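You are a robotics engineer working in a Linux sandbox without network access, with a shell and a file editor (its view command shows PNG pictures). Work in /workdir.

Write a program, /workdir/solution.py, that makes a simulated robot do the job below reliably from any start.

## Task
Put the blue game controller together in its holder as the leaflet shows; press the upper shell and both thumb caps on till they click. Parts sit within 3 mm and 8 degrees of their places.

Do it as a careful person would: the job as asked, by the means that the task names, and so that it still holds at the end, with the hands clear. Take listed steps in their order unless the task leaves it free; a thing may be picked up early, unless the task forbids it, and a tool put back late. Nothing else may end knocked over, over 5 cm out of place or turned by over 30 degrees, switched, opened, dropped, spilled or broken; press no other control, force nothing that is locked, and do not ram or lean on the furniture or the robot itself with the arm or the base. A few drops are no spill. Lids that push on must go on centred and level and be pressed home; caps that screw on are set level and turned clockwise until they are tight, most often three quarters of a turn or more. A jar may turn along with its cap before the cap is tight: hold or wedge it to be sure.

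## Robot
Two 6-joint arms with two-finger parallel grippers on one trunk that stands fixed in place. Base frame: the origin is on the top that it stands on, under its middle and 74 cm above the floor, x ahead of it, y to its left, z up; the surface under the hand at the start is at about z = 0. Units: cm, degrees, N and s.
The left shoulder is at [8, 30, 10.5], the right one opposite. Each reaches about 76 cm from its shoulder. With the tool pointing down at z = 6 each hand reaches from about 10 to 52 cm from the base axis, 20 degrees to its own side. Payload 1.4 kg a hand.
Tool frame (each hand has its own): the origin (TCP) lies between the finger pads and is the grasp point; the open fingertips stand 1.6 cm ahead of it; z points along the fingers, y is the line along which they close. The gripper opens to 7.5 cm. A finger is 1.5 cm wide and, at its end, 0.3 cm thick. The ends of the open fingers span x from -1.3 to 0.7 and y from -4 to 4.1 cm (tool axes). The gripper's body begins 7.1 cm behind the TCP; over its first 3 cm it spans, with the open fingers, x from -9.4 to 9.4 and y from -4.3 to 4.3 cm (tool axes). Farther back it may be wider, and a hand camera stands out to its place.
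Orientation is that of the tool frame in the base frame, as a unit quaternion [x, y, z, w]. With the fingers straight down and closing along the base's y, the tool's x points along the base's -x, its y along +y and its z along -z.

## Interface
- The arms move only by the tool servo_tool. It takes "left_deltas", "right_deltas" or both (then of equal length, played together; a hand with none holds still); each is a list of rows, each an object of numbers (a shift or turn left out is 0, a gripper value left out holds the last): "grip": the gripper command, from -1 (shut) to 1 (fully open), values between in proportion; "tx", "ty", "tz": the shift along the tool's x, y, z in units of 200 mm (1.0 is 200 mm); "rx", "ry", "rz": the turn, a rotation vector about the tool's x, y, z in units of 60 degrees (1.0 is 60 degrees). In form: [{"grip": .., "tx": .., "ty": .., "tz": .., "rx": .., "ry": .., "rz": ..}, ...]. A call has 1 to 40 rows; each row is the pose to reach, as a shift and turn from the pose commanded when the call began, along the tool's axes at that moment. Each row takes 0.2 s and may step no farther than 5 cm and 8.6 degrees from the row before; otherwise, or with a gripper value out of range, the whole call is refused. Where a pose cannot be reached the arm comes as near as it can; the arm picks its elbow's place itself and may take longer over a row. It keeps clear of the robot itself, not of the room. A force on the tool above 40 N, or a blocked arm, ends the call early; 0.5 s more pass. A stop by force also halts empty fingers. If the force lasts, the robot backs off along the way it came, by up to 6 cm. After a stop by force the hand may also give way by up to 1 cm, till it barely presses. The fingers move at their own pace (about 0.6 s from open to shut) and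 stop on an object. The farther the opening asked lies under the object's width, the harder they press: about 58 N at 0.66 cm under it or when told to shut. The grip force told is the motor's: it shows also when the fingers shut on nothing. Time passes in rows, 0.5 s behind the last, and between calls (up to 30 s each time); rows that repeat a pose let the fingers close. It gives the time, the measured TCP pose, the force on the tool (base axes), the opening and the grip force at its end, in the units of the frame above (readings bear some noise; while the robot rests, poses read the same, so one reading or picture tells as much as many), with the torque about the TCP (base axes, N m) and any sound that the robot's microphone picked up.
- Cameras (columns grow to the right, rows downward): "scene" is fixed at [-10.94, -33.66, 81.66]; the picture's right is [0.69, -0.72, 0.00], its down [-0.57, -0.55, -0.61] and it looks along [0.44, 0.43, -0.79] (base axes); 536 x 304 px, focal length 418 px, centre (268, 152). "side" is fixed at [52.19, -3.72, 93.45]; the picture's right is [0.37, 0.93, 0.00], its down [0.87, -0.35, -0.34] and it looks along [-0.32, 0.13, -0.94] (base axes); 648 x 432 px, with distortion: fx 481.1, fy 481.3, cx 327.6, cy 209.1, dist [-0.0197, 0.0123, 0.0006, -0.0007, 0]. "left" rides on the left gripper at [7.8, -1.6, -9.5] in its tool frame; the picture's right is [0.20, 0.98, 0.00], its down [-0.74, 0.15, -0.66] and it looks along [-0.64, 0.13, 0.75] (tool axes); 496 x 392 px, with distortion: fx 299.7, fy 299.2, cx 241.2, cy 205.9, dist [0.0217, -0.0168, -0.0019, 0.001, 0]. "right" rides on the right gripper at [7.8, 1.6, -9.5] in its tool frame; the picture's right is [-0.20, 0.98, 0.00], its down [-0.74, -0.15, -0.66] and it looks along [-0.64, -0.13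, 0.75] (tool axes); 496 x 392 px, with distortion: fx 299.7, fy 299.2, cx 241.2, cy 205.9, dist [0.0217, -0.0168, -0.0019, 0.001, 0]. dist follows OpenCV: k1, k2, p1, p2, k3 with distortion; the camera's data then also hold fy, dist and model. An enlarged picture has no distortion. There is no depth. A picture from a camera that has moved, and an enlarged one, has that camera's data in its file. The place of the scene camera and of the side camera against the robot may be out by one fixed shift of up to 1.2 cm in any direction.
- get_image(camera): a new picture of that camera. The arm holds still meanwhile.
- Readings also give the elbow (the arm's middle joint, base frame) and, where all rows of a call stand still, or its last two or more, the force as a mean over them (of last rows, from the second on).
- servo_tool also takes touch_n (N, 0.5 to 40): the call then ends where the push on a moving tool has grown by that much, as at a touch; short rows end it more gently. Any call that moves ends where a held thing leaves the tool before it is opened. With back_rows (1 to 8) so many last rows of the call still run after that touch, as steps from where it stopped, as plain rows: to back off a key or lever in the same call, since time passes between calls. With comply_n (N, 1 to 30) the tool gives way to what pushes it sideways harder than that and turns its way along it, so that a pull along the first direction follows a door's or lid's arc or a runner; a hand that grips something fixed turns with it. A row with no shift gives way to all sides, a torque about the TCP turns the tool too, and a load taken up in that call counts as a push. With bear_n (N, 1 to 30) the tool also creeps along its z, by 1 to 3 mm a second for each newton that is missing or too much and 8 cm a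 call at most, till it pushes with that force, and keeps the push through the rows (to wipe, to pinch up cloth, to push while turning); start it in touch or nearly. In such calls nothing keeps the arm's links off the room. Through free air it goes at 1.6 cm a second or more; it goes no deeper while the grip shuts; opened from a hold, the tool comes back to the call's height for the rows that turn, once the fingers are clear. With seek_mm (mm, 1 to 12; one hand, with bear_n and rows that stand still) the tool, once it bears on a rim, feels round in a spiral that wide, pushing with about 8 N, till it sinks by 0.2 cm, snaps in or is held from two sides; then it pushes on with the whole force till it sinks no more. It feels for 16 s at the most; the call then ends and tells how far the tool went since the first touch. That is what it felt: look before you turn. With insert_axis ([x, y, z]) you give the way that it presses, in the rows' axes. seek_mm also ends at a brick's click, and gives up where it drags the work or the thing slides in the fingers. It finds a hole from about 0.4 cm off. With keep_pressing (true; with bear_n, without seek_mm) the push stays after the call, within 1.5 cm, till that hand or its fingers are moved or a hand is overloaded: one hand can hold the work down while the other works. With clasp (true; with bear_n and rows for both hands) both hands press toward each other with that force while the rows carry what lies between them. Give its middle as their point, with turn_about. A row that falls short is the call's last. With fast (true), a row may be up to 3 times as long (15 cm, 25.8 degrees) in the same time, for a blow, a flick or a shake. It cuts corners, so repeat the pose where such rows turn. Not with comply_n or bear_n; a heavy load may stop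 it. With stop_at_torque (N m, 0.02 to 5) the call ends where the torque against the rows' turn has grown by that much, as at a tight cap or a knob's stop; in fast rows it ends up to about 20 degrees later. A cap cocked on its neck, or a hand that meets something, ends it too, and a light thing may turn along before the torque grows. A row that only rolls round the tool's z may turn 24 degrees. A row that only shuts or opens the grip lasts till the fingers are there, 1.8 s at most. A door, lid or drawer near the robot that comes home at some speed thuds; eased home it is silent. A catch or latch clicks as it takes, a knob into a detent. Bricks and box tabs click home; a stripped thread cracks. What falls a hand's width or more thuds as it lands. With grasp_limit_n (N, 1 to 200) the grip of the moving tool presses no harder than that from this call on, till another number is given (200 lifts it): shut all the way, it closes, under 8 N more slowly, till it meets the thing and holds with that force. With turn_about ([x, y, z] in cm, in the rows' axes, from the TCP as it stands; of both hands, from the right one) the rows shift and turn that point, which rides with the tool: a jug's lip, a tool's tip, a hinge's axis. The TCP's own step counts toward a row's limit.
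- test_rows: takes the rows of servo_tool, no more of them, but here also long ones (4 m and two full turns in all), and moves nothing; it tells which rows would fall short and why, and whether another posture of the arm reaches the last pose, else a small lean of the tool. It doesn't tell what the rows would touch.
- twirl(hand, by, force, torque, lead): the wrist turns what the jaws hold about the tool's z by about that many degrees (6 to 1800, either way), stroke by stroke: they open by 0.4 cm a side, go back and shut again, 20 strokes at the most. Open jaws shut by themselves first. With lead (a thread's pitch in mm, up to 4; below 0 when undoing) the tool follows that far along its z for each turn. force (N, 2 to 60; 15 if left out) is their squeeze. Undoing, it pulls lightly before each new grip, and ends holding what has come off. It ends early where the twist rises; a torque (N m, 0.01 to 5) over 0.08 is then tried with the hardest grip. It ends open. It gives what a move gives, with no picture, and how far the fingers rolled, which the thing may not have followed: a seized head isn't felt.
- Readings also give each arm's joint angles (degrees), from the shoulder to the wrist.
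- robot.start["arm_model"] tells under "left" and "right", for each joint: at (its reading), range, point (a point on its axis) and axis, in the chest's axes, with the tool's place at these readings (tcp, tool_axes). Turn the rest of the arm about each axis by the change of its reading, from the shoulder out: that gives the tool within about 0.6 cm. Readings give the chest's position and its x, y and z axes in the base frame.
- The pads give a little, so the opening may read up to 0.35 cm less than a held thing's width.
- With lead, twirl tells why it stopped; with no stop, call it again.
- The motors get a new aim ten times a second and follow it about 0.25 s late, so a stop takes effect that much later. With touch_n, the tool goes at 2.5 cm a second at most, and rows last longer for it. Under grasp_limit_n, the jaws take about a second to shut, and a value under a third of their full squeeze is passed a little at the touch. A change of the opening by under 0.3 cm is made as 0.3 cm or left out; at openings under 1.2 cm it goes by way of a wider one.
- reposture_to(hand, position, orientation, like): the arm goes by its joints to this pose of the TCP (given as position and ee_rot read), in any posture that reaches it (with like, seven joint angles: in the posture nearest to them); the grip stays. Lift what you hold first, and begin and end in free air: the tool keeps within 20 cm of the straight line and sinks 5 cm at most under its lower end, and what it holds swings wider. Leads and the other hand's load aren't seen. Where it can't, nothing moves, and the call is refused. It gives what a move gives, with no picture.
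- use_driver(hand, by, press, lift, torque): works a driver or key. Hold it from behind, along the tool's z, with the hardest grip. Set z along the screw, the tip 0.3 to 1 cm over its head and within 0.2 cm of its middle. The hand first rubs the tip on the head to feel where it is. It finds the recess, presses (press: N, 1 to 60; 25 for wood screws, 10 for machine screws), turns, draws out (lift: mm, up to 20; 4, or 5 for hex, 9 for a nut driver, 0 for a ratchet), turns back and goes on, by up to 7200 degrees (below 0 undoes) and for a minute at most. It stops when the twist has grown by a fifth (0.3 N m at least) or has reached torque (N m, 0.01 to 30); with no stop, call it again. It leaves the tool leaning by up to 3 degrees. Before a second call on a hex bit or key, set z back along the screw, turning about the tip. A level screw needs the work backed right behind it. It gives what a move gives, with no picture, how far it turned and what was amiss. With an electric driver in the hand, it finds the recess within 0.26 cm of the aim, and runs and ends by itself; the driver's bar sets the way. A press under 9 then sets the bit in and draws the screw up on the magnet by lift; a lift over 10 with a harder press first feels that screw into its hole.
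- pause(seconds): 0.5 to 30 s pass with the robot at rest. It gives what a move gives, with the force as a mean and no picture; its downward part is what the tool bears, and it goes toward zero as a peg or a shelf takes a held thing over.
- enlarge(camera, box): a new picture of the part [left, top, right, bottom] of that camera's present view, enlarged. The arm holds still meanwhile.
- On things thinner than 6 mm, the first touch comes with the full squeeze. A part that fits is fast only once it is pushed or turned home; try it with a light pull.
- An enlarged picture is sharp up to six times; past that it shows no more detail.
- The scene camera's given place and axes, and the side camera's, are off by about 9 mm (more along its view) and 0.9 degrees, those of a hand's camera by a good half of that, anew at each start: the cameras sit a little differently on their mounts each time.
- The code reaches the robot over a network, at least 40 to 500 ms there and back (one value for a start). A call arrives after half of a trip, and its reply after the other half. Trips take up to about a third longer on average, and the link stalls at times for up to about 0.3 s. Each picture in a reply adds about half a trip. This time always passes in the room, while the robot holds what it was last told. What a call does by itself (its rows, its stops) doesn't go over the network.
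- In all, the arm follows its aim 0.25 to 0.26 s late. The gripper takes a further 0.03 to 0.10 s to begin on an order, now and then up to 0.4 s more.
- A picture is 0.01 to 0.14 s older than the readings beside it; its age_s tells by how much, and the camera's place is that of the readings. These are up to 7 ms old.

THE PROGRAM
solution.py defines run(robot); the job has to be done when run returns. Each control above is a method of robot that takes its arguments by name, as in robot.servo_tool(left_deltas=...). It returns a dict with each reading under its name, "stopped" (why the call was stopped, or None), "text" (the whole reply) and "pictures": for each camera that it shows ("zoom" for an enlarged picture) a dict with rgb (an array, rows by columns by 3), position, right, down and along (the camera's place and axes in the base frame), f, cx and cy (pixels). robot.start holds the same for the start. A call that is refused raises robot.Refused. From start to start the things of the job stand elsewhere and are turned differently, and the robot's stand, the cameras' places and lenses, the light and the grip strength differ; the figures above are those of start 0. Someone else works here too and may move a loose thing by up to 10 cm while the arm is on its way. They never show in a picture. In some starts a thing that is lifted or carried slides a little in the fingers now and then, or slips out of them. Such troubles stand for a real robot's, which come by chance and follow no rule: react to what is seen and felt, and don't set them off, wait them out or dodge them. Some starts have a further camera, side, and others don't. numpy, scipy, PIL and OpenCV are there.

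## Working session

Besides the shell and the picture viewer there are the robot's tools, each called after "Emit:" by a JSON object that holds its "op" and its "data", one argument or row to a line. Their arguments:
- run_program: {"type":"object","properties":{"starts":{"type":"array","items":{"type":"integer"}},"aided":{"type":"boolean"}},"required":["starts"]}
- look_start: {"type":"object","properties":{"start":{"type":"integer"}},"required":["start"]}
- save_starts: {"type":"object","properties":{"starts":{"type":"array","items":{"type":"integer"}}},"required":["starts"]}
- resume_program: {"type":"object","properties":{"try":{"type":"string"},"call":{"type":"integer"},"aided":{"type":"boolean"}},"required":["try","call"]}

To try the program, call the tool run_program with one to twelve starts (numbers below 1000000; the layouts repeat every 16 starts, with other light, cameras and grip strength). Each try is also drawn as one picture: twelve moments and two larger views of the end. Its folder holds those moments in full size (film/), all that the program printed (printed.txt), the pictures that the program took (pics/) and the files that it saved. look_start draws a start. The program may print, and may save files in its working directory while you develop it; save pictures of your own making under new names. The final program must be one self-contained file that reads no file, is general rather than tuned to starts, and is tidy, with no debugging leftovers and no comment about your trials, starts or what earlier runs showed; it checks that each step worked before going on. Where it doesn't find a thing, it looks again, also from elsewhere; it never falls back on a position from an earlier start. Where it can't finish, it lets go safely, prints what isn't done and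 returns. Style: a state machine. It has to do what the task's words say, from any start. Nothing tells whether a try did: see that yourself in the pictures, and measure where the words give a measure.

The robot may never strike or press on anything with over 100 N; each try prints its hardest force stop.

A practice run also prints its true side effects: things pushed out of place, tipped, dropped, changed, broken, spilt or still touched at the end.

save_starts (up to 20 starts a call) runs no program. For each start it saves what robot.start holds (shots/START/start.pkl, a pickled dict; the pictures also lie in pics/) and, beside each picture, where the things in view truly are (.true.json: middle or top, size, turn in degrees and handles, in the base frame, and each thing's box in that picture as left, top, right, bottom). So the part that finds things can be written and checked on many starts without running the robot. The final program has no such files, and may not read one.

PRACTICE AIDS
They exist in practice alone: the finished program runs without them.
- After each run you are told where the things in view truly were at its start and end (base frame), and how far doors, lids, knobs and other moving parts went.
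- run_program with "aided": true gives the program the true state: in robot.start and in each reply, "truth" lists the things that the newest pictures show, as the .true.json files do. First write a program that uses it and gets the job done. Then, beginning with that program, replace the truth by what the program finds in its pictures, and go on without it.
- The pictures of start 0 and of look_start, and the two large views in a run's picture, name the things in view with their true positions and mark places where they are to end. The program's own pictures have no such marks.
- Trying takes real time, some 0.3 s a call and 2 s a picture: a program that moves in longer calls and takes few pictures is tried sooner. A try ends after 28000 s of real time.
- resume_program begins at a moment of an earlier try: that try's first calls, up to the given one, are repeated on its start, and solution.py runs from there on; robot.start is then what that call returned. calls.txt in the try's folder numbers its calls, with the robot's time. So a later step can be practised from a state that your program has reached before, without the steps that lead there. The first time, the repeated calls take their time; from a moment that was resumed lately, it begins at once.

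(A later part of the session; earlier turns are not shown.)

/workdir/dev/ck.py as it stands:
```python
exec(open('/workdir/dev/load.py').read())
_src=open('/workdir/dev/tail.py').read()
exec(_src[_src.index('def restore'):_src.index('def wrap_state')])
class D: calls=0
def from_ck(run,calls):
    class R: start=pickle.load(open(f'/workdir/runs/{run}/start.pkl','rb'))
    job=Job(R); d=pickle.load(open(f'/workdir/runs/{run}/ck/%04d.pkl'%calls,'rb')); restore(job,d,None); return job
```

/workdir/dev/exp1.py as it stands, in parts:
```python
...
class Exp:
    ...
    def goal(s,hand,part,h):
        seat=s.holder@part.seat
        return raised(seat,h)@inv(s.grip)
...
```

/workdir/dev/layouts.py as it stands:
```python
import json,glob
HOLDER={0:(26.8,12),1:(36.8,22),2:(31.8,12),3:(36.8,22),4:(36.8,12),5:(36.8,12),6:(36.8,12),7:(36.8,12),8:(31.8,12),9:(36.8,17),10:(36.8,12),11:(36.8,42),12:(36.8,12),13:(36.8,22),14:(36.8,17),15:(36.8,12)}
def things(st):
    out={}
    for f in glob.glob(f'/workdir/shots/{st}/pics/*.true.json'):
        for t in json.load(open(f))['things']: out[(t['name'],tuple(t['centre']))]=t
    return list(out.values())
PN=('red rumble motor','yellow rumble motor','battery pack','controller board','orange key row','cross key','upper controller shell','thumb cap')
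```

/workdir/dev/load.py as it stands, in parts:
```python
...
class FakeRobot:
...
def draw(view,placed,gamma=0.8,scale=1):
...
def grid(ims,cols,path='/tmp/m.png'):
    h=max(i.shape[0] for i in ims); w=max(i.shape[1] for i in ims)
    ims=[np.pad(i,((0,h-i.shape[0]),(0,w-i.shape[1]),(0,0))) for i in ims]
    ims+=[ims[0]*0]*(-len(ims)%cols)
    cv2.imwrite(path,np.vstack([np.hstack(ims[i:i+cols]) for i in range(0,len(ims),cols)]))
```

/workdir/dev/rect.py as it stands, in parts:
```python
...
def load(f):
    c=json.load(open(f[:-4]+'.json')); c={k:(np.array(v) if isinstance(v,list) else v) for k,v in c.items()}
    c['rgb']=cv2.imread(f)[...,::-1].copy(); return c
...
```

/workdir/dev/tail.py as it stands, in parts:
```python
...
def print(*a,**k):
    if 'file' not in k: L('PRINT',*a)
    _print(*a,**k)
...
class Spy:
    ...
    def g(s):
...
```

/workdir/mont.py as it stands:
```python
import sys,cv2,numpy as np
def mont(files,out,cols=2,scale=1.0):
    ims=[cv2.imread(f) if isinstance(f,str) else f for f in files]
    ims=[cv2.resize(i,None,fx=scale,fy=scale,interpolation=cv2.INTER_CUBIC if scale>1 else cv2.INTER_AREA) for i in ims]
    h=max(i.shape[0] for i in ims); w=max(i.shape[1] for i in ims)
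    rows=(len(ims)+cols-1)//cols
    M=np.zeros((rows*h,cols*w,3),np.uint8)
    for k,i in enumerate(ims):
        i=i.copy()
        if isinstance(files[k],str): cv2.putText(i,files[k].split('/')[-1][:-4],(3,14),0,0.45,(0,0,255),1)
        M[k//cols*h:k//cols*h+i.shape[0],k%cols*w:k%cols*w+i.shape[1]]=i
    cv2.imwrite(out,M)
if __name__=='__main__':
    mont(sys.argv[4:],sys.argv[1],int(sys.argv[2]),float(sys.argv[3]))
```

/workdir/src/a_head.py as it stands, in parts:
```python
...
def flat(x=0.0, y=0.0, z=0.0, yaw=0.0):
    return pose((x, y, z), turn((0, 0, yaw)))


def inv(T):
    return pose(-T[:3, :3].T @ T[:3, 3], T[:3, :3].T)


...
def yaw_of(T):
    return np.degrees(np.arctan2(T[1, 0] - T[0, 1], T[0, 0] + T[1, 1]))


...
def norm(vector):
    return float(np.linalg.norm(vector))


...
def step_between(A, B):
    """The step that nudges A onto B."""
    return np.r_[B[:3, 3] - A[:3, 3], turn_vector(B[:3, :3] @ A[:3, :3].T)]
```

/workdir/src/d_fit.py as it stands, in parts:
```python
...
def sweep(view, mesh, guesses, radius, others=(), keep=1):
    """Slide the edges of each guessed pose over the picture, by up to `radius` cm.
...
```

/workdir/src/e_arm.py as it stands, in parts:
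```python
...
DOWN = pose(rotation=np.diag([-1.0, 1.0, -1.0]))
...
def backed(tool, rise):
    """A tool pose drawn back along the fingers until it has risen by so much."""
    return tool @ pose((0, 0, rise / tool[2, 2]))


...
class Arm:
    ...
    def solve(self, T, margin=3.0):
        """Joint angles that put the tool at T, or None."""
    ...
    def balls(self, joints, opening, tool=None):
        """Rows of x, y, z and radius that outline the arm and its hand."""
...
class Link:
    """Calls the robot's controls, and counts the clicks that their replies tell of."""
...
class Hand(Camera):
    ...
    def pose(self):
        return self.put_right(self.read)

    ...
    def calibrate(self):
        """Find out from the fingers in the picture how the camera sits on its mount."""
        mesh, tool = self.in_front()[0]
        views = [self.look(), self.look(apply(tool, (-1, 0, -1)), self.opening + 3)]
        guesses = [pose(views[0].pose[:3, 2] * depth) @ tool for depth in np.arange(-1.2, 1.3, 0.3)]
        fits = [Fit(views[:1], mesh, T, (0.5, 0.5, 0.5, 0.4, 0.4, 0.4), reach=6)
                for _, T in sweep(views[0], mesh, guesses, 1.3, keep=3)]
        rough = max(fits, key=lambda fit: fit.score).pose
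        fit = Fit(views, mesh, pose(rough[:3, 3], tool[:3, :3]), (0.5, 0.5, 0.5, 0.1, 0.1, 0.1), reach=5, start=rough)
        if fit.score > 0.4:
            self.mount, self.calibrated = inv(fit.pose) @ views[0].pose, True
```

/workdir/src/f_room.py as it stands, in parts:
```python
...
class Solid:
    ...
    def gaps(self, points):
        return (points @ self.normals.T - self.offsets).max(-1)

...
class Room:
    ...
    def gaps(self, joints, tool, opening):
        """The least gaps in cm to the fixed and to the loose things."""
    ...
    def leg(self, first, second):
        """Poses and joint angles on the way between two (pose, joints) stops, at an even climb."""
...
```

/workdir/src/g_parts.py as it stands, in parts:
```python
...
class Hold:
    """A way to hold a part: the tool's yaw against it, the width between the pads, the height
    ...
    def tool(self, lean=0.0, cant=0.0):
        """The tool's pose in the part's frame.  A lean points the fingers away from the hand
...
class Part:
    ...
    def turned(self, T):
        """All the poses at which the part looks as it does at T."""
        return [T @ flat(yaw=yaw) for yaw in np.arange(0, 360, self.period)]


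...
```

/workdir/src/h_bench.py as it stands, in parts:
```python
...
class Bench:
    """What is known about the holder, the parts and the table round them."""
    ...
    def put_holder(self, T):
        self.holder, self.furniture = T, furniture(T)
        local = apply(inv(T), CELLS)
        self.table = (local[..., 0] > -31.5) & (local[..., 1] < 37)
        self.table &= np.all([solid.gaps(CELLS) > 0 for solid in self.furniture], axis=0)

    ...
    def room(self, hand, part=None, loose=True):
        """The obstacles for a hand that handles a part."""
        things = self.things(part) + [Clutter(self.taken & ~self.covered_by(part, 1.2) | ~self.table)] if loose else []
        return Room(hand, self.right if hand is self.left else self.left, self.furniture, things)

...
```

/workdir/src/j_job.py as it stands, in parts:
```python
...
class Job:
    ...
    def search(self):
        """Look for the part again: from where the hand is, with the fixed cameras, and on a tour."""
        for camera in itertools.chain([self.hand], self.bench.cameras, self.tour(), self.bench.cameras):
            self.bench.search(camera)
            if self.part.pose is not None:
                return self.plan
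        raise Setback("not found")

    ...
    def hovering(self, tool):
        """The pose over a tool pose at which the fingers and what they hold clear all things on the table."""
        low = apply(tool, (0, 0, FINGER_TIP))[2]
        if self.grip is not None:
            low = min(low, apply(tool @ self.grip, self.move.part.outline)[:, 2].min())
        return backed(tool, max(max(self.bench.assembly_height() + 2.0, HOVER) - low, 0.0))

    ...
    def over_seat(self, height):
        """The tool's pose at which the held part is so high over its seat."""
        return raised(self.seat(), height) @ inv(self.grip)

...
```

```bash
cd /workdir; for s in 8 10 12; do echo "--- $s"; ./lg 035_start$s 'zzz' 210 | tail -12; done; grep -h "bore" runs/035*/log.txt | awk '{printf "%s ",$4}'; echo; grep -h "  move" runs/035_start10/log.txt runs/035_start7/log.txt| cut -c1-200
```

```text
--- 8
[238 423s] == approach key row (t 0)
[241 428s] #131 locate key row score 0.72 n 210 at [ 13.05 -10.41 0.5 ] yaw 160.5 tilt 0.0 moved [-0.22 0.02 0.5 -0.02 0.02 7.08] left
[243 429s] == grasp key row (t 0)
[245 430s] #133 grasp key row score 0.76 n 411 at [ 12.87 -10.45 0.05] yaw -19.7 tilt 0.2 moved [-0.18 -0.05 0.05 -0.19 0.12 -0.27] 
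[247 432s] #134 grasp key row score 0.74 n 417 at [ 12.83 -10.41 -0.06] yaw -19.5 tilt 0.1 moved [-0.06 0.02 -0.06 -0.08 0.08 0.18] 
[249 434s] #135 grasp key row score 0.68 n 406 at [ 12.9 -10.44 0.01] yaw -19.6 tilt 0.1 moved [ 0.07 -0.04 0.01 -0.05 0.07 -0.04] 
[253 437s] #136 fit_held key row score 0.70 n 240 at [ 12.84 -10.47 -0.01] yaw -20.0 tilt 0.9 moved [-0.03 0.06 -0.01 0.89 -0.04 -0.38] 
[254 439s] == carry key row (t 248)
[254 439s] PRINT key row: no free way
[254 439s] == recover key row (t 248)
[260 443s] truth orange key row [13.7, -9.4, 6.9] 160.0 1 [6.0, 7.8] hand [ 12.73 -10.45 8.4 ] 0.73
[260 443s] END
--- 10
[260 447s] == plan key row (t 0)
[260 447s] move right key row cost 2.6 (0, 0.84, (1.15, 0)) open 2.44 tool yaw 52 tilt 27 from [44.96 4.74 0. ] spot (array([24., 5.]), 30)
[260 447s] == approach key row (t 0)
[267 454s] #136 locate key row score 0.59 n 139 at [44.81 5.74 1.62] yaw 49.7 tilt 0.0 moved [-1.45 -1.68 1.62 0.03 0. -2.13] right
[269 456s] == grasp key row (t 0)
[271 457s] #138 grasp key row score 0.44 n 368 at [44.43 5.8 0.19] yaw 49.8 tilt 0.1 moved [-0.39 0.06 0.19 0.07 0.07 0.12] 
[273 458s] #139 grasp key row score 0.45 n 359 at [44.31 5.5 -0.06] yaw 49.4 tilt 0.0 moved [-0.13 -0.28 -0.06 0.05 0. -0.38] 
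[275 460s] #140 grasp key row score 0.42 n 317 at [44.23 5.36 -0.08] yaw 49.3 tilt 0.0 moved [-0.08 -0.14 -0.08 0.02 -0.03 -0.13] 
[280 463s] PRINT key row: the fingers hold 0.0 cm, not 0.8
[280 463s] == recover key row (t 271)
[286 467s] truth orange key row [44.7, 4.5, 0.9] -128.0 0 [0.0, 1.7] hand [44.65 5.93 2.91] 0.0
[286 467s] END
--- 12
[80 217s] #57 inspect red motor score 0.78 n 249 at [34. 17.27 0.99] yaw -89.9 tilt 0.7 moved [-0.02 -0.03 0.09 -0.1 -0.69 -0. ] 
[80 217s] reckoned off [-0.02 -0.04 0.06] shift [ 0.01 -0. -0.03]
[80 217s] truth [34.3, 17.9, 2.1] -148.0 0 [0.9, 3.2]
[80 217s] == next_part red motor (t 0)
[80 217s] == plan yellow motor (t 0)
[80 217s] move left yellow motor cost 0.0 (60, 1.98, (0.0, 0.0)) open 3.58 tool yaw -45 tilt 0 from [26.32 13.13 0. ] spot None
[80 217s] == approach yellow motor (t 0)
[83 222s] #58 locate yellow motor score 0.07 n 139 at [30.04 13.6 0. ] yaw -105.0 tilt 0.0 moved [-0.32 -0.29 0. -0. 0. 0. ] left
[83 222s] PRINT yellow motor: it no longer lies where it was seen
[83 222s] == recover yellow motor (t 0)
[89 228s] truth yellow rumble motor [22.3, 5.4, 1.2] 139.0 0 [0.0, 2.3] hand [26.31 13.1 7.25] 3.56
[89 228s] END
23.3 19.9 26.6 23.7 18.9 15.7 22.9 11.5 13.2 20.8 18.4 21.6 21.4 16.9 7.9 
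[33 142s]   move left red motor cost 0.0 (60, 1.98, (0.0, 0.0)) open 3.58 tool yaw -60 tilt 0 from [18.74 -0.19  0.  ] spot None
[86 217s]   move left yellow motor cost 0.0 (60, 1.98, (0.0, 0.0)) open 3.58 tool yaw -0 tilt 0 from [41.89 26.18  0.  ] spot None
[137 293s]   move left battery cost 0.3 (90, 4.8, (0.0, 0.0)) open 6.4 tool yaw -4 tilt 0 from [17.05 14.49  0.  ] spot None
[192 359s]   move left board cost 19.2 (195, 0.42, (-5, 0)) open 2.4000000000000004 tool yaw -6 tilt 27 from [54.44 40.95  0.  ] spot (array([34. , 32.5]), -150)
[216 389s]   move left board cost 0.6 (90, 2.4, (0, -0.8)) open 4.0 tool yaw -60 tilt 0 from [34.08 32.48  0.  ] spot None
[260 447s]   move right key row cost 2.6 (0, 0.84, (1.15, 0)) open 2.44 tool yaw 52 tilt 27 from [44.96  4.74  0.  ] spot (array([24.,  5.]), 30)
[56 210s]   move left red motor cost 0.0 (60, 1.98, (0.0, 0.0)) open 3.58 tool yaw -75 tilt 0 from [16.1  -0.08  0.  ] spot None
[99 270s]   move left yellow motor cost 1.3 (60, 1.98, (0.0, 0.0)) open 3.58 tool yaw -90 tilt 0 from [45.37 20.77  0.  ] spot None
[139 320s]   move left battery cost 5.0 (0, 3.02, (0.0, 0.0)) open 4.62 tool yaw 86 tilt 36 from [30.11 39.35  0.  ] spot (array([36.5, 27.5]), 0)
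[162 344s]   move left battery cost 0.4 (0, 3.02, (0.0, 0.0)) open 4.62 tool yaw 0 tilt 0 from [37.1  27.35  0.  ] spot None
[202 395s]   move left board cost 1.7 (0, 1.58, (5, 0)) open 3.18 tool yaw -87 tilt 0 from [18.01 31.31  0.  ] spot (array([34., 30.]), -30)
[225 420s]   move left board cost 0.5 (90, 2.4, (0, -0.8)) open 4.0 tool yaw 60 tilt 0 from [34.   30.06  0.  ] spot None
[262 469s]   move left key row cost 0.8 (0, 0.84, (0.0, 0.0)) open 2.44 tool yaw -104 tilt 0 from [27.4   9.49  0.  ] spot None
[308 521s]   move left cross key cost 15.4 (45, 2.12, (0.0, 0.0)) open 3.72 tool yaw 40 tilt 20 from [12.39 24.01  0.  ] spot (array([24. , 12.5]), -120)
[313 526s]   move left cross key cost 29.9 (45, 2.12, (0.0, 0.0)) open 3.02 tool yaw 40 tilt 20 from [12.28 24.27 -0.  ] spot (array([24. , 12.5]), -120)
[318 530s]   move left cross key cost 42.1 (45, 2.12, (0.0, 0.0)) open 3.02 tool yaw 40 tilt 20 from [12.23 24.25  0.  ] spot (array([24. , 12.5]), -120)
[323 534s]   move left cross key cost 54.0 (45, 2.12, (0.0, 0.0)) open 3.02 tool yaw 40 tilt 20 from [12.26 24.26  0.  ] spot (array([24. , 12.5]), -120)
[328 538s]   move left cross key cost 66.1 (45, 2.12, (0.0, 0.0)) open 3.02 tool yaw 40 tilt 20 from [12.26 24.27 -0.  ] spot (array([24. , 12.5]), -120)
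[333 542s]   move left cross key cost 77.7 (45, 2.12, (0.0, 0.0)) open 3.02 tool yaw 40 tilt 20 from [12.26 24.23 -0.  ] spot (array([24. , 12.5]), -120)
[338 546s]   move left cross key cost 89.7 (45, 2.12, (0.0, 0.0)) open 3.02 tool yaw 40 tilt 20 from [12.28 24.25  0.  ] spot (array([24. , 12.5]), -120)
[343 551s]   move left cross key cost 101.7 (45, 2.12, (0.0, 0.0)) open 3.02 tool yaw 40 tilt 20 from [12.28 24.25  0.  ] spot (array([24. , 12.5]), -120)
[348 555s]   move left cross key cost 113.8 (45, 2.12, (0.0, 0.0)) open 3.02 tool yaw 40 tilt 20 from [12.28 24.26  0.  ] spot (array([24. , 12.5]), -120)
[353 559s]   move left cross key cost 125.8 (45, 2.12, (0.0, 0.0)) open 3.02 tool yaw 40 tilt 20 from [12.29 24.27  0.  ] spot (array([24. , 12.5]), -120)
[358 563s]   move left cross key cost 137.5 (45, 2.12, (0.0, 0.0)) open 3.02 tool yaw 40 tilt 20 from [12.29 24.23 -0.  ] spot (array([24. , 12.5]), -120)
[363 567s]   move left cross key cost 149.5 (45, 2.12, (0.0, 0.0)) open 3.02 tool yaw 40 tilt 20 from [12.3  24.24 -0.  ] spot (array([24. , 12.5]), -120)
[368 571s]   move left cross key cost 161.7 (45, 2.12, (0.0, 0.0)) open 3.02 tool yaw 40 tilt 20 from [12.29 24.26 -0.  ] spot (array([24. , 12.5]), -120)
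[373 575s]   move left cross key cost 173.7 (45, 2.12, (0.0, 0.0)) open 3.02 tool yaw 40 tilt 20 from [12.31 24.28 -0.  ] spot (array([24. , 12.5]), -120)
[378 579s]   move left cross key cost 185.7 (45, 2.12, (0.0, 0.0)) open 3.02 tool yaw 40 tilt 20 from [12.32 24.29  0.  ] spot (array([24. , 12.5]), -120)
```

```bash
cd /workdir; python3 mont.py /tmp/m.png 4 0.9 runs/035_start10/f/13[6-9]*.jpg runs/035_start10/f/140*.jpg; python3 - <<'EOF'
import pickle,glob,numpy as np
np.set_printoptions(precision=2,suppress=True)
for st in (3,6,7,8,9,10,11,13):
    f=sorted(glob.glob(f'/workdir/runs/035_start{st}/ck/*.pkl'))[-1]; d=pickle.load(open(f,'rb'))
    s=pickle.load(open(f'/workdir/runs/035_start{st}/start.pkl','rb'))
    print(st,*[(n,d[n]['calibrated'],d[n]['mount'][:3,3],d[n]['error']) for n in ('left','right')])
EOF
```

```text
3 ('left', True, array([ 8.03, -1.58, -9.8 ]), array([ 0.03, -0.17,  0.16,  1.81, -1.87, -0.53])) ('right', True, array([ 7.84,  1.42, -9.61]), array([0.  , 0.  , 0.15, 0.12, 0.03, 0.  ]))
6 ('left', True, array([ 8.98, -1.85, -9.87]), array([-0.02,  0.15,  0.01,  1.95, -1.77,  1.97])) ('right', True, array([ 7.78,  1.22, -9.52]), array([ 0.  , -0.  ,  0.14,  0.14,  0.27, -0.  ]))
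7 ('left', True, array([ 7.44, -0.99, -9.48]), array([-0.21, -0.08,  0.02,  1.72,  0.35,  0.62])) ('right', True, array([ 7.51,  1.49, -9.13]), array([0., 0., 0., 0., 0., 0.]))
8 ('left', True, array([ 7.17, -2.37, -9.69]), array([-0.11, -0.12, -0.4 ,  1.61,  2.35, -0.5 ])) ('right', True, array([ 7.95,  1.17, -9.22]), array([0., 0., 0., 0., 0., 0.]))
9 ('left', True, array([ 7.87, -1.47, -8.85]), array([ 0.14, -0.13,  0.13,  0.76, -2.61,  0.57])) ('right', True, array([ 7.96,  1.3 , -9.27]), array([ 0.  , -0.  , -0.06, -0.01,  0.39, -0.  ]))
10 ('left', True, array([ 7.81, -1.72, -9.3 ]), array([-0.06,  0.05,  0.13, -0.78, -1.09,  1.18])) ('right', False, array([ 7.76,  1.61, -9.55]), array([-0.  ,  0.  , -1.68, -0.16,  0.08,  0.  ]))
11 ('left', True, array([ 8.31, -1.33, -8.96]), array([-0.02,  0.08,  0.23,  0.58, -1.01, -0.18])) ('right', True, array([ 7.73,  1.76, -9.27]), array([0., 0., 0., 0., 0., 0.]))
13 ('left', True, array([ 7.44, -1.97, -9.12]), array([ 0.13, -0.02,  0.1 , -0.16, -0.01, -1.63])) ('right', True, array([ 6.93,  1.28, -8.63]), array([0., 0., 0., 0., 0., 0.]))
```

View /tmp/m.png

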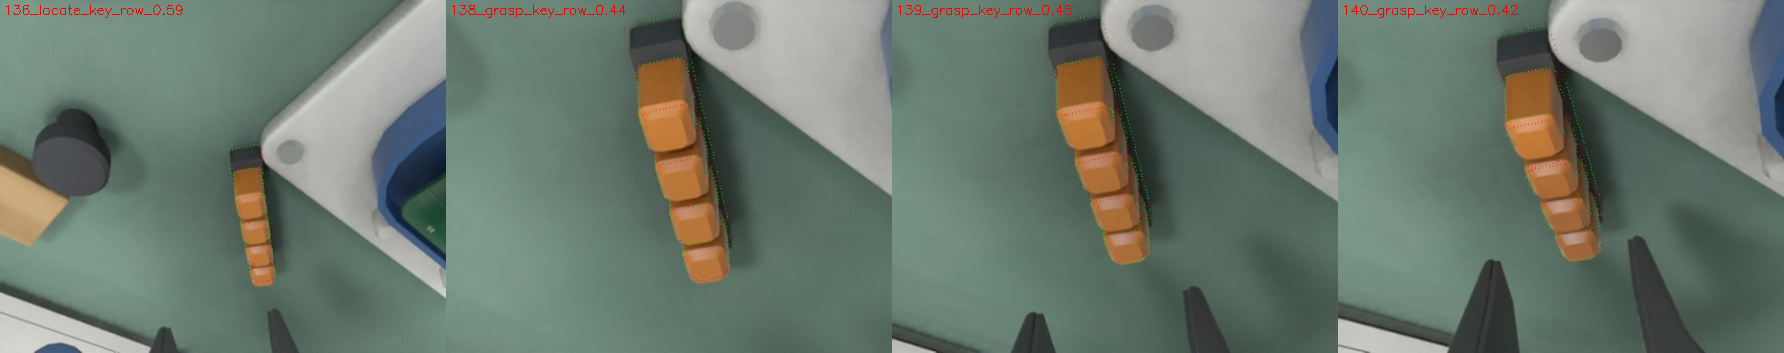

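```bash
cd /workdir; cat > /tmp/a.py <<'EOF'
exec(open('/workdir/dev/load.py').read())
ims=[]
_F=Fit
for st in range(16):
    R=FakeRobot(st); b=Bench(Link(R)); out=[]
    for h in (b.left,b.right):
        fits=[]
        class Fit(_F):
            def __init__(s,*a,**k): _F.__init__(s,*a,**k); fits.append((s,a))
        h.calibrate(); f,a=fits[-1]; out.append('%.2f'%f.score+str(np.round([x[0].score for x in fits[:-1]],2))+str(step_between(h.arm.camera,inv(f.pose)@a[0][0].pose)))
        if st==10 or f.score<0.45: ims.append(draw(a[0][0],[(a[1],f.pose)]))
    print(st,*out)
grid(ims,3)
EOF
python3 /tmp/a.py
```

```text
0 0.62[0.65 0.64 0.65][ 0.73  0.29  0.14  0.07  0.05 -0.04] 0.59[0.55 0.54 0.55][ 0.39  0.49 -0.67  0.21  0.09 -0.11]
1 0.68[0.66 0.66 0.66][ 0.05 -0.78  0.22  0.23  0.04 -0.02] 0.68[0.67 0.68 0.67][-0.   -0.25 -0.04 -0.15 -0.09  0.19]
2 0.56[0.59 0.59 0.58][ 0.13 -0.02 -0.17 -0.49  0.09  0.22] 0.65[0.66 0.3  0.66][ 0.75  0.67  0.32 -0.2  -0.17 -0.  ]
3 0.56[0.6  0.59 0.59][ 0.24  0.04 -0.15 -0.48  0.14  0.24] 0.66[0.66 0.65 0.66][ 0.08 -0.22 -0.06  0.11 -0.02 -0.1 ]
4 0.67[0.68 0.69 0.68][ 0.36 -0.19  0.47  0.1  -0.13 -0.12] 0.74[0.76 0.76 0.76][-0.58  0.17  0.7   0.15 -0.08 -0.06]
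5 0.62[0.65 0.65 0.65][0.18 0.56 0.46 0.04 0.01 0.04] 0.75[0.38 0.78 0.38][ 0.57 -0.69  0.74 -0.06  0.05 -0.07]
6 0.67[0.65 0.64 0.31][ 1.2  -0.26 -0.25 -0.1   0.03  0.01] 0.70[0.73 0.73 0.73][-0.08 -0.44  0.03 -0.05  0.2  -0.03]
7 0.69[0.71 0.71 0.71][-0.32  0.63  0.18 -0.05 -0.12 -0.01] 0.72[0.75 0.75 0.75][-0.29 -0.12  0.41 -0.35 -0.05  0.04]
8 0.54[0.53 0.53 0.53][-0.66 -0.77 -0.13 -0.08 -0.12 -0.01] 0.76[0.77 0.78 0.77][ 0.14 -0.43  0.33  0.12  0.02 -0.14]
9 0.71[0.73 0.73 0.73][ 0.11  0.15  0.79  0.26 -0.13 -0.14] 0.66[0.7  0.7  0.69][ 0.15 -0.4   0.31  0.22  0.03 -0.07]
10 0.67[0.69 0.69 0.69][ 0.   -0.11  0.37 -0.12  0.13  0.08] 0.36[0.36 0.35 0.35][ 0.92  0.25  1.6   0.06  0.06 -0.07]
11 0.80[0.38 0.79 0.8 ][ 0.54  0.26  0.63 -0.04 -0.02  0.02] 0.74[0.75 0.74 0.74][-0.07  0.12  0.28 -0.22  0.07  0.1 ]
12 0.73[0.76 0.76 0.76][-0.86  0.57  1.35  0.2   0.04 -0.09] 0.67[0.73 0.73 0.72][-0.5  -0.13  0.98  0.08  0.19 -0.14]
13 0.67[0.68 0.68 0.69][-0.36 -0.37  0.55 -0.15  0.04  0.14] 0.73[0.75 0.74 0.74][-0.85 -0.3   0.93  0.26  0.08 -0.2 ]
14 0.65[0.69 0.69 0.68][-0.11  0.03  0.77 -0.27  0.02  0.17] 0.61[0.54 0.41 0.28][ 0.96  0.19 -0.16 -0.32 -0.09  0.05]
15 0.66[0.66 0.65 0.66][-0.18 -0.6   0.15 -0.19 -0.11  0.03] 0.75[0.78 0.79 0.78][-0.62 -0.59  1.09 -0.09  0.07 -0.  ]
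```

View /tmp/m.png

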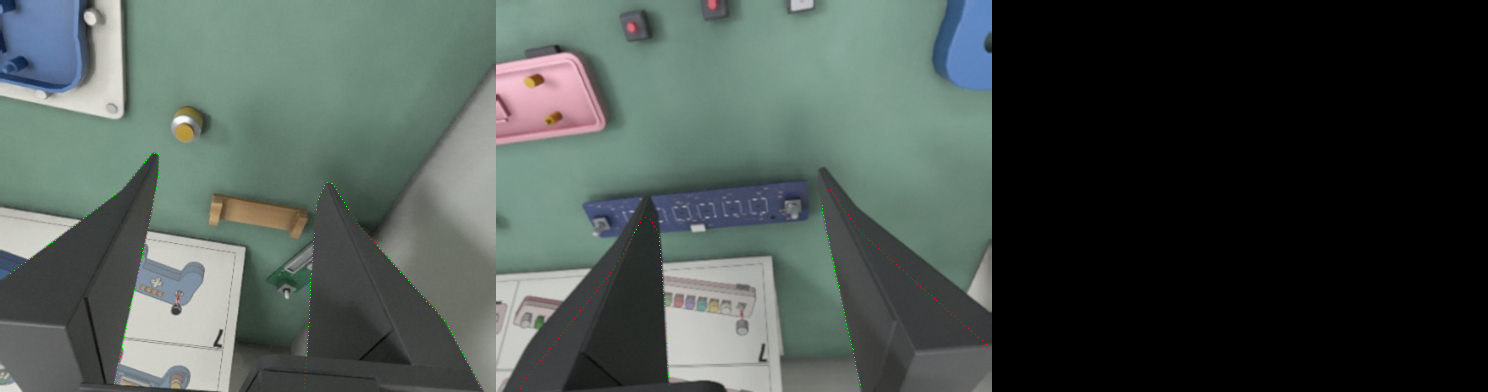

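```bash
cd /workdir; python3 - <<'EOF'
def sub(f,a,b):
    s=open(f).read(); assert s.count(a)>=1,(f,a); open(f,'w').write(s.replace(a,b,1))
E='src/e_arm.py'
sub(E,'''        guesses = [pose(views[0].pose[:3, 2] * depth) @ tool for depth in np.arange(-1.2, 1.3, 0.3)]
        fits = [Fit(views[:1], mesh, T, (0.5, 0.5, 0.5, 0.4, 0.4, 0.4), reach=6)
                for _, T in sweep(views[0], mesh, guesses, 1.3, keep=3)]
''','''        fits = []
        for x, y in itertools.product((-1.0, 0.0, 1.0), (-0.6, 0.6)):
            guesses = [pose(views[0].pose[:3, :3] @ (y, x, depth)) @ tool for depth in np.arange(-2.0, 2.1, 0.4)]
            fits += [Fit(views[:1], mesh, T, (0.5, 0.5, 0.5, 0.4, 0.4, 0.4), reach=7)
                     for _, T in sweep(views[0], mesh, guesses, 1.0, keep=2)]
''')
sub(E,'if fit.score > 0.4:\n            self.mount','if fit.score > 0.46:\n            self.mount')
EOF
sed -i 's/+str(np.round(\[x\[0\].score for x in fits\[:-1\]\],2))/+" n%d "%sum(x[0].score>f.score-0.08 for x in fits[:-1])/' /tmp/a.py; time python3 /tmp/a.py
```

```text
0 0.63 n9 [ 0.73  0.29  0.14  0.07  0.06 -0.04] 0.59 n7 [ 0.39  0.49 -0.67  0.21  0.1  -0.11]
1 0.68 n11 [ 0.05 -0.78  0.22  0.23  0.04 -0.02] 0.69 n9 [ 0.   -0.25 -0.05 -0.15 -0.08  0.18]
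2 0.56 n12 [ 0.13 -0.01 -0.17 -0.49  0.09  0.23] 0.65 n7 [ 0.75  0.68  0.32 -0.2  -0.18  0.01]
3 0.56 n11 [ 0.24  0.04 -0.15 -0.48  0.14  0.24] 0.66 n10 [ 0.08 -0.22 -0.06  0.12 -0.02 -0.1 ]
4 0.67 n8 [ 0.35 -0.19  0.47  0.1  -0.13 -0.12] 0.74 n10 [-0.58  0.17  0.7   0.15 -0.08 -0.07]
5 0.61 n9 [0.18 0.56 0.46 0.03 0.01 0.04] 0.74 n9 [ 0.57 -0.69  0.74 -0.07  0.05 -0.08]
6 0.67 n8 [ 1.2  -0.25 -0.25 -0.1   0.03  0.01] 0.71 n9 [-0.08 -0.44  0.03 -0.05  0.2  -0.03]
7 0.69 n7 [-0.32  0.63  0.18 -0.05 -0.12 -0.  ] 0.72 n8 [-0.29 -0.12  0.41 -0.35 -0.05  0.04]
8 0.55 n7 [-0.65 -0.77 -0.14 -0.09 -0.12 -0.  ] 0.76 n10 [ 0.14 -0.44  0.33  0.13  0.01 -0.16]
9 0.71 n10 [ 0.11  0.15  0.8   0.26 -0.13 -0.14] 0.66 n8 [ 0.14 -0.4   0.31  0.22  0.03 -0.08]
10 0.68 n11 [ 0.   -0.11  0.37 -0.12  0.13  0.07] 0.66 n8 [ 0.38  0.19  0.72 -0.12  0.16 -0.24]
11 0.80 n8 [ 0.54  0.26  0.63 -0.04 -0.02  0.02] 0.74 n11 [-0.07  0.11  0.27 -0.22  0.07  0.09]
12 0.73 n11 [-0.86  0.57  1.35  0.2   0.04 -0.1 ] 0.67 n11 [-0.5  -0.13  0.98  0.08  0.18 -0.14]
13 0.67 n12 [-0.36 -0.37  0.55 -0.15  0.04  0.15] 0.72 n5 [-0.85 -0.3   0.93  0.26  0.08 -0.2 ]
14 0.65 n11 [-0.11  0.03  0.77 -0.27  0.02  0.17] 0.61 n4 [ 0.95  0.19 -0.16 -0.32 -0.08  0.05]
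15 0.66 n11 [-0.18 -0.6   0.15 -0.19 -0.11  0.03] 0.75 n10 [-0.62 -0.59  1.09 -0.1   0.07 -0.01]
real	0m15.649s
user	0m15.310s
sys	0m0.204s
```

```bash
cd /workdir; cat > /tmp/a.py <<'EOF'
exec(open('/workdir/dev/load.py').read())
def best(st,k,xy,yaw,holds,hands=('left',)):
    R=FakeRobot(st); b=Bench(Link(R)); b.put_holder(flat(*HOLDER[st],0,-90)); p=b.parts[k]; p.pose=flat(*xy,0,yaw); out=[]
    for hn in hands:
      h=getattr(b,hn); room=b.room(h,p,loose=False)
      for hold in holds:
        for lean in (-30,-15,0,15,27,36,44):
          for cant in (0,-14,14,-28,28):
            for T in p.turned(p.pose):
              for op,sh in ((hold.width+.9,0),(7.5,(7.5-hold.width)/2-.45),(7.5,-(7.5-hold.width)/2+.45)):
                G=T@flat(*hold.middle,0,hold.yaw)@pose((0,sh,0))@inv(flat(*hold.middle,0,hold.yaw))@hold.tool(lean,cant); g=[]
                for X in (G,backed(G,5.5)):
                    q=h.arm.solve(X)
                    g.append(-9 if q is None else room.gaps(q,X,op)[0])
                out.append((round(min(g),1),hn,hold.yaw,hold.width,hold.middle,lean,cant,round(sh,1),round(yaw_of(G@inv(DOWN)))))
    out.sort(key=lambda o:-o[0])
    for o in out[:5]+[o for o in out if o[6]==0][:6]: print(o)
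    print()
best(15,2,(58.7,39.5),100,[Hold(90+d,4.8,0.55,(0,y)) for y in (0,1,-1) for d in (0,12,-12)]+[Hold(0,3.02,0.55,(x,0)) for x in (0,1.7,-1.7)])
best(7,5,(13.1,24.4),-93,[Hold(90,2.2,.85),Hold(45,2.12,.7)],('left','right'))
EOF
python3 /tmp/a.py
```

```text
(np.float64(0.7), 'left', 90, 4.8, (0, -1), 44, 0, 0, 10)
(np.float64(0.7), 'left', 78, 4.8, (0, -1), 27, 0, 0, -2)
(np.float64(0.6), 'left', 90, 4.8, (0, 0), 44, 0, 0, 10)
(np.float64(0.6), 'left', 78, 4.8, (0, -1), 36, 0, 0, -2)
(np.float64(0.5), 'left', 78, 4.8, (0, 0), 27, 0, 0, -2)
(np.float64(0.7), 'left', 90, 4.8, (0, -1), 44, 0, 0, 10)
(np.float64(0.7), 'left', 78, 4.8, (0, -1), 27, 0, 0, -2)
(np.float64(0.6), 'left', 90, 4.8, (0, 0), 44, 0, 0, 10)
(np.float64(0.6), 'left', 78, 4.8, (0, -1), 36, 0, 0, -2)
(np.float64(0.5), 'left', 78, 4.8, (0, 0), 27, 0, 0, -2)
(np.float64(0.5), 'left', 90, 4.8, (0, 1), 44, 0, 0, 10)

(np.float64(4.2), 'right', 90, 2.2, (0.0, 0.0), -30, 28, -2.2, 5)
(np.float64(3.7), 'right', 90, 2.2, (0.0, 0.0), -15, 28, 0, 1)
(np.float64(3.6), 'right', 90, 2.2, (0.0, 0.0), -30, 28, 0, 5)
(np.float64(3.4), 'right', 90, 2.2, (0.0, 0.0), -15, 28, -2.2, 1)
(np.float64(2.8), 'right', 90, 2.2, (0.0, 0.0), 36, -28, 0, -174)
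(np.float64(2.3), 'left', 90, 2.2, (0.0, 0.0), -15, 0, -2.2, -3)
(np.float64(2.2), 'left', 90, 2.2, (0.0, 0.0), -30, 0, 0, -3)
(np.float64(2.2), 'left', 90, 2.2, (0.0, 0.0), -30, 0, -2.2, -3)
(np.float64(1.9), 'left', 90, 2.2, (0.0, 0.0), 0, 0, -2.2, -3)
(np.float64(1.6), 'left', 90, 2.2, (0.0, 0.0), -30, 0, 2.2, -93)
(np.float64(1.3), 'left', 45, 2.12, (0.0, 0.0), -30, 0, 0, 42)
```

```bash
cd /workdir; cat > /tmp/a.py <<'EOF'
exec(open('/workdir/dev/ck.py').read())
j=from_ck('035_start8',254); h=j.hand; h.read=h.aim; h.joints=h.arm.solve(h.read,0); print(h.read[:3,3],h.joints,yaw_of(h.pose@inv(DOWN)))
room=j.bench.room(h,loose=False); goal=j.hovering(j.over_seat(0)); q=h.arm.solve(goal,0); print(goal[:3,3],q)
print(room.gaps(h.joints,h.pose,0.73),room.gaps(q,goal,0.73))
for T,qq in room.leg((h.pose,h.joints),(goal,q)):
    B=h.arm.balls(qq,0.73,T); print(T[:3,3],np.array([(s.gaps(B[:,:3])-B[:,3]).min() for s in room.fixed]),room.gaps(qq,T,0.73)[0])
EOF
python3 /tmp/a.py; grep "move " runs/035_start8/log.txt | tail -1
```

```text
[ 13.05 -10.63   9.12] [74.5  35.65 65.42 76.62 88.42 55.31] -19.729030113380748
[34.73 11.33  8.7 ] [ 38.46  22.11  86.66  71.68  89.32 -51.34]
(np.float64(1.8585623781446898), 9.0) (np.float64(10.37267849036647), 9.0)
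[15.57 -8.68  8.72] [26.8  26.8  17.8   0.65] 0.6549022343074622
[18.17 -6.69  8.72] [24.5  24.5  17.43  3.59] 3.586659061161818
[20.68 -4.6   8.72] [22.41 22.41 17.03  6.15] 6.151693032099557
[23.09 -2.43  8.71] [20.55 21.97 16.63  7.04] 7.0421775557895625
[25.39 -0.19  8.71] [18.93 19.81 16.2   7.83] 7.829597597857296
[27.56  2.09  8.71] [17.54 20.23 15.77  8.51] 8.511946204811247
[29.59  4.4   8.71] [16.02 20.7  15.33  9.09] 9.088012858326346
[31.47  6.72  8.71] [14.4  23.09 14.88  9.56] 9.557384090469254
[33.19  9.04  8.7 ] [12.97 25.57 14.44  9.92] 9.920438253833682
[34.73 11.33  8.7 ] [11.72 28.13 14.   10.37] 10.37267849036647
[238 423s]   move left key row cost 3.2 (0, 0.84, (0.0, 0.0)) open 2.44 tool yaw -19 tilt 0 from [ 13.53 -10.04   0.  ] spot None
```

```bash
cd /workdir; cat > dev/stats.py <<'EOF'
import re,sys,glob,numpy as np,collections
S=collections.defaultdict(list)
for f in sorted(sum((glob.glob(f'/workdir/runs/{r}*/log.txt') for r in sys.argv[1:]),[])):
    run=f.split('/')[-2]; state=part=''; n=0
    for l in open(f):
        m=re.search(r'== (\w+) (.*) \(t',l)
        if m:
            if state=='insert': S['taps '+part].append(n)
            state,part=m.groups(); n=0
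        if ' miss ' in l: n+=1
        m=re.search(r'#(\d+) (\w+) (.*) score ([\d.]+) n \d+ at .* moved \[(.*?)\]',l)
        if m:
            mv=np.array(m.group(5).split(),float); S[f'score {state} {m.group(2)} {m.group(3) if m.group(3)=="assembly" else ""} {part if state not in ("survey","search") else ""}'].append(float(m.group(4)))
            if m.group(2)=='fit_held' and state!='grasp' and (np.linalg.norm(mv[:3])>0.3 or np.linalg.norm(mv[3:])>3.5): print('slide?',run,m.group(1),state,part,m.group(4),mv)
for k in sorted(S):
    v=S[k]
    if k.startswith('taps'): print(k,v)
    elif min(v)<0.42 and 'survey' not in k and 'search' not in k: print(k,'min %.2f med %.2f n %d'%(min(v),np.median(v),len(v)))
EOF
python3 dev/stats.py 031 035
```

```text
slide? 031_start1 132 insert key row 0.66 [-0.18 -0.03  0.05 -0.53  5.02 -0.56]
slide? 031_start1 144 insert key row 0.70 [ 0.21  0.02 -0.03  0.19 -5.74  0.43]
slide? 031_start5 55 set_aside red motor 0.54 [-0.04 -0.47  0.37  4.03 -0.41  0.02]
slide? 035_start11 121 insert key row 0.64 [ 0.14 -0.26  0.25 -1.75 -3.08 -0.56]
slide? 035_start11 211 insert right thumb cap 0.50 [-0.22 -0.04  0.26  0.06  0.4  -0.  ]
slide? 035_start11 213 insert right thumb cap 0.50 [-0.23 -0.04  0.27 -0.07  0.35  0.  ]
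slide? 035_start11 215 insert right thumb cap 0.50 [-0.19 -0.03  0.25  0.15 -0.26 -0.  ]
slide? 035_start11 217 insert right thumb cap 0.52 [-0.28 -0.03  0.31  0.23  0.82 -0.  ]
slide? 035_start11 219 insert right thumb cap 0.54 [-0.23 -0.05  0.28 -0.28 -0.18 -0.  ]
slide? 035_start3 238 insert right thumb cap 0.49 [-0.19  0.06  0.24  0.05  0.77 -0.  ]
slide? 035_start6 62 insert red motor 0.70 [ 0.1  -0.03  0.05 -1.21 -3.46  0.03]
slide? 035_start6 64 insert red motor 0.73 [ 0.08 -0.04  0.04 -1.6  -3.71  0.01]
slide? 035_start6 150 insert key row 0.60 [-0.16 -0.01  0.06 -0.15  3.53 -0.46]
slide? 035_start6 152 insert key row 0.72 [ 0.26  0.03 -0.08  0.41 -5.58  0.5 ]
slide? 035_start9 203 insert left thumb cap 0.58 [-0.27 -0.03  0.33  0.33  1.28  0.01]
score approach locate  board min 0.36 med 0.75 n 20
score approach locate  yellow motor min 0.07 med 0.71 n 18
score carry measure assembly red motor min 0.37 med 0.69 n 16
score find_holder locate assembly  min 0.12 med 0.23 n 39
score grasp fit_held  key row min 0.30 med 0.72 n 13
score grasp fit_held assembly left thumb cap min 0.39 med 0.57 n 8
score grasp grasp  red motor min 0.39 med 0.64 n 57
score set_aside fit_held  key row min 0.29 med 0.71 n 3
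taps battery [3, 5, 4, 3, 7, 3, 5, 5, 3, 3, 3, 5]
taps board [3, 6, 7, 5, 4, 3, 4, 4, 3, 3, 3]
taps cross key [4, 3, 5, 5, 3, 3, 5, 5]
taps key row [9, 9, 3, 5, 3, 5, 5, 5, 6]
taps left thumb cap [9, 6, 4, 4, 5, 8, 6]
taps red motor [3, 4, 5, 4, 4, 3, 7, 3, 5, 7, 3, 3, 10, 5, 3, 5]
taps right thumb cap [3, 5, 5, 5, 7, 6, 4]
taps upper shell [4, 6, 3, 3, 5, 3, 3, 5]
taps yellow motor [3, 4, 3, 5, 4, 7, 4, 3, 3, 3, 5, 3, 6, 3]
```

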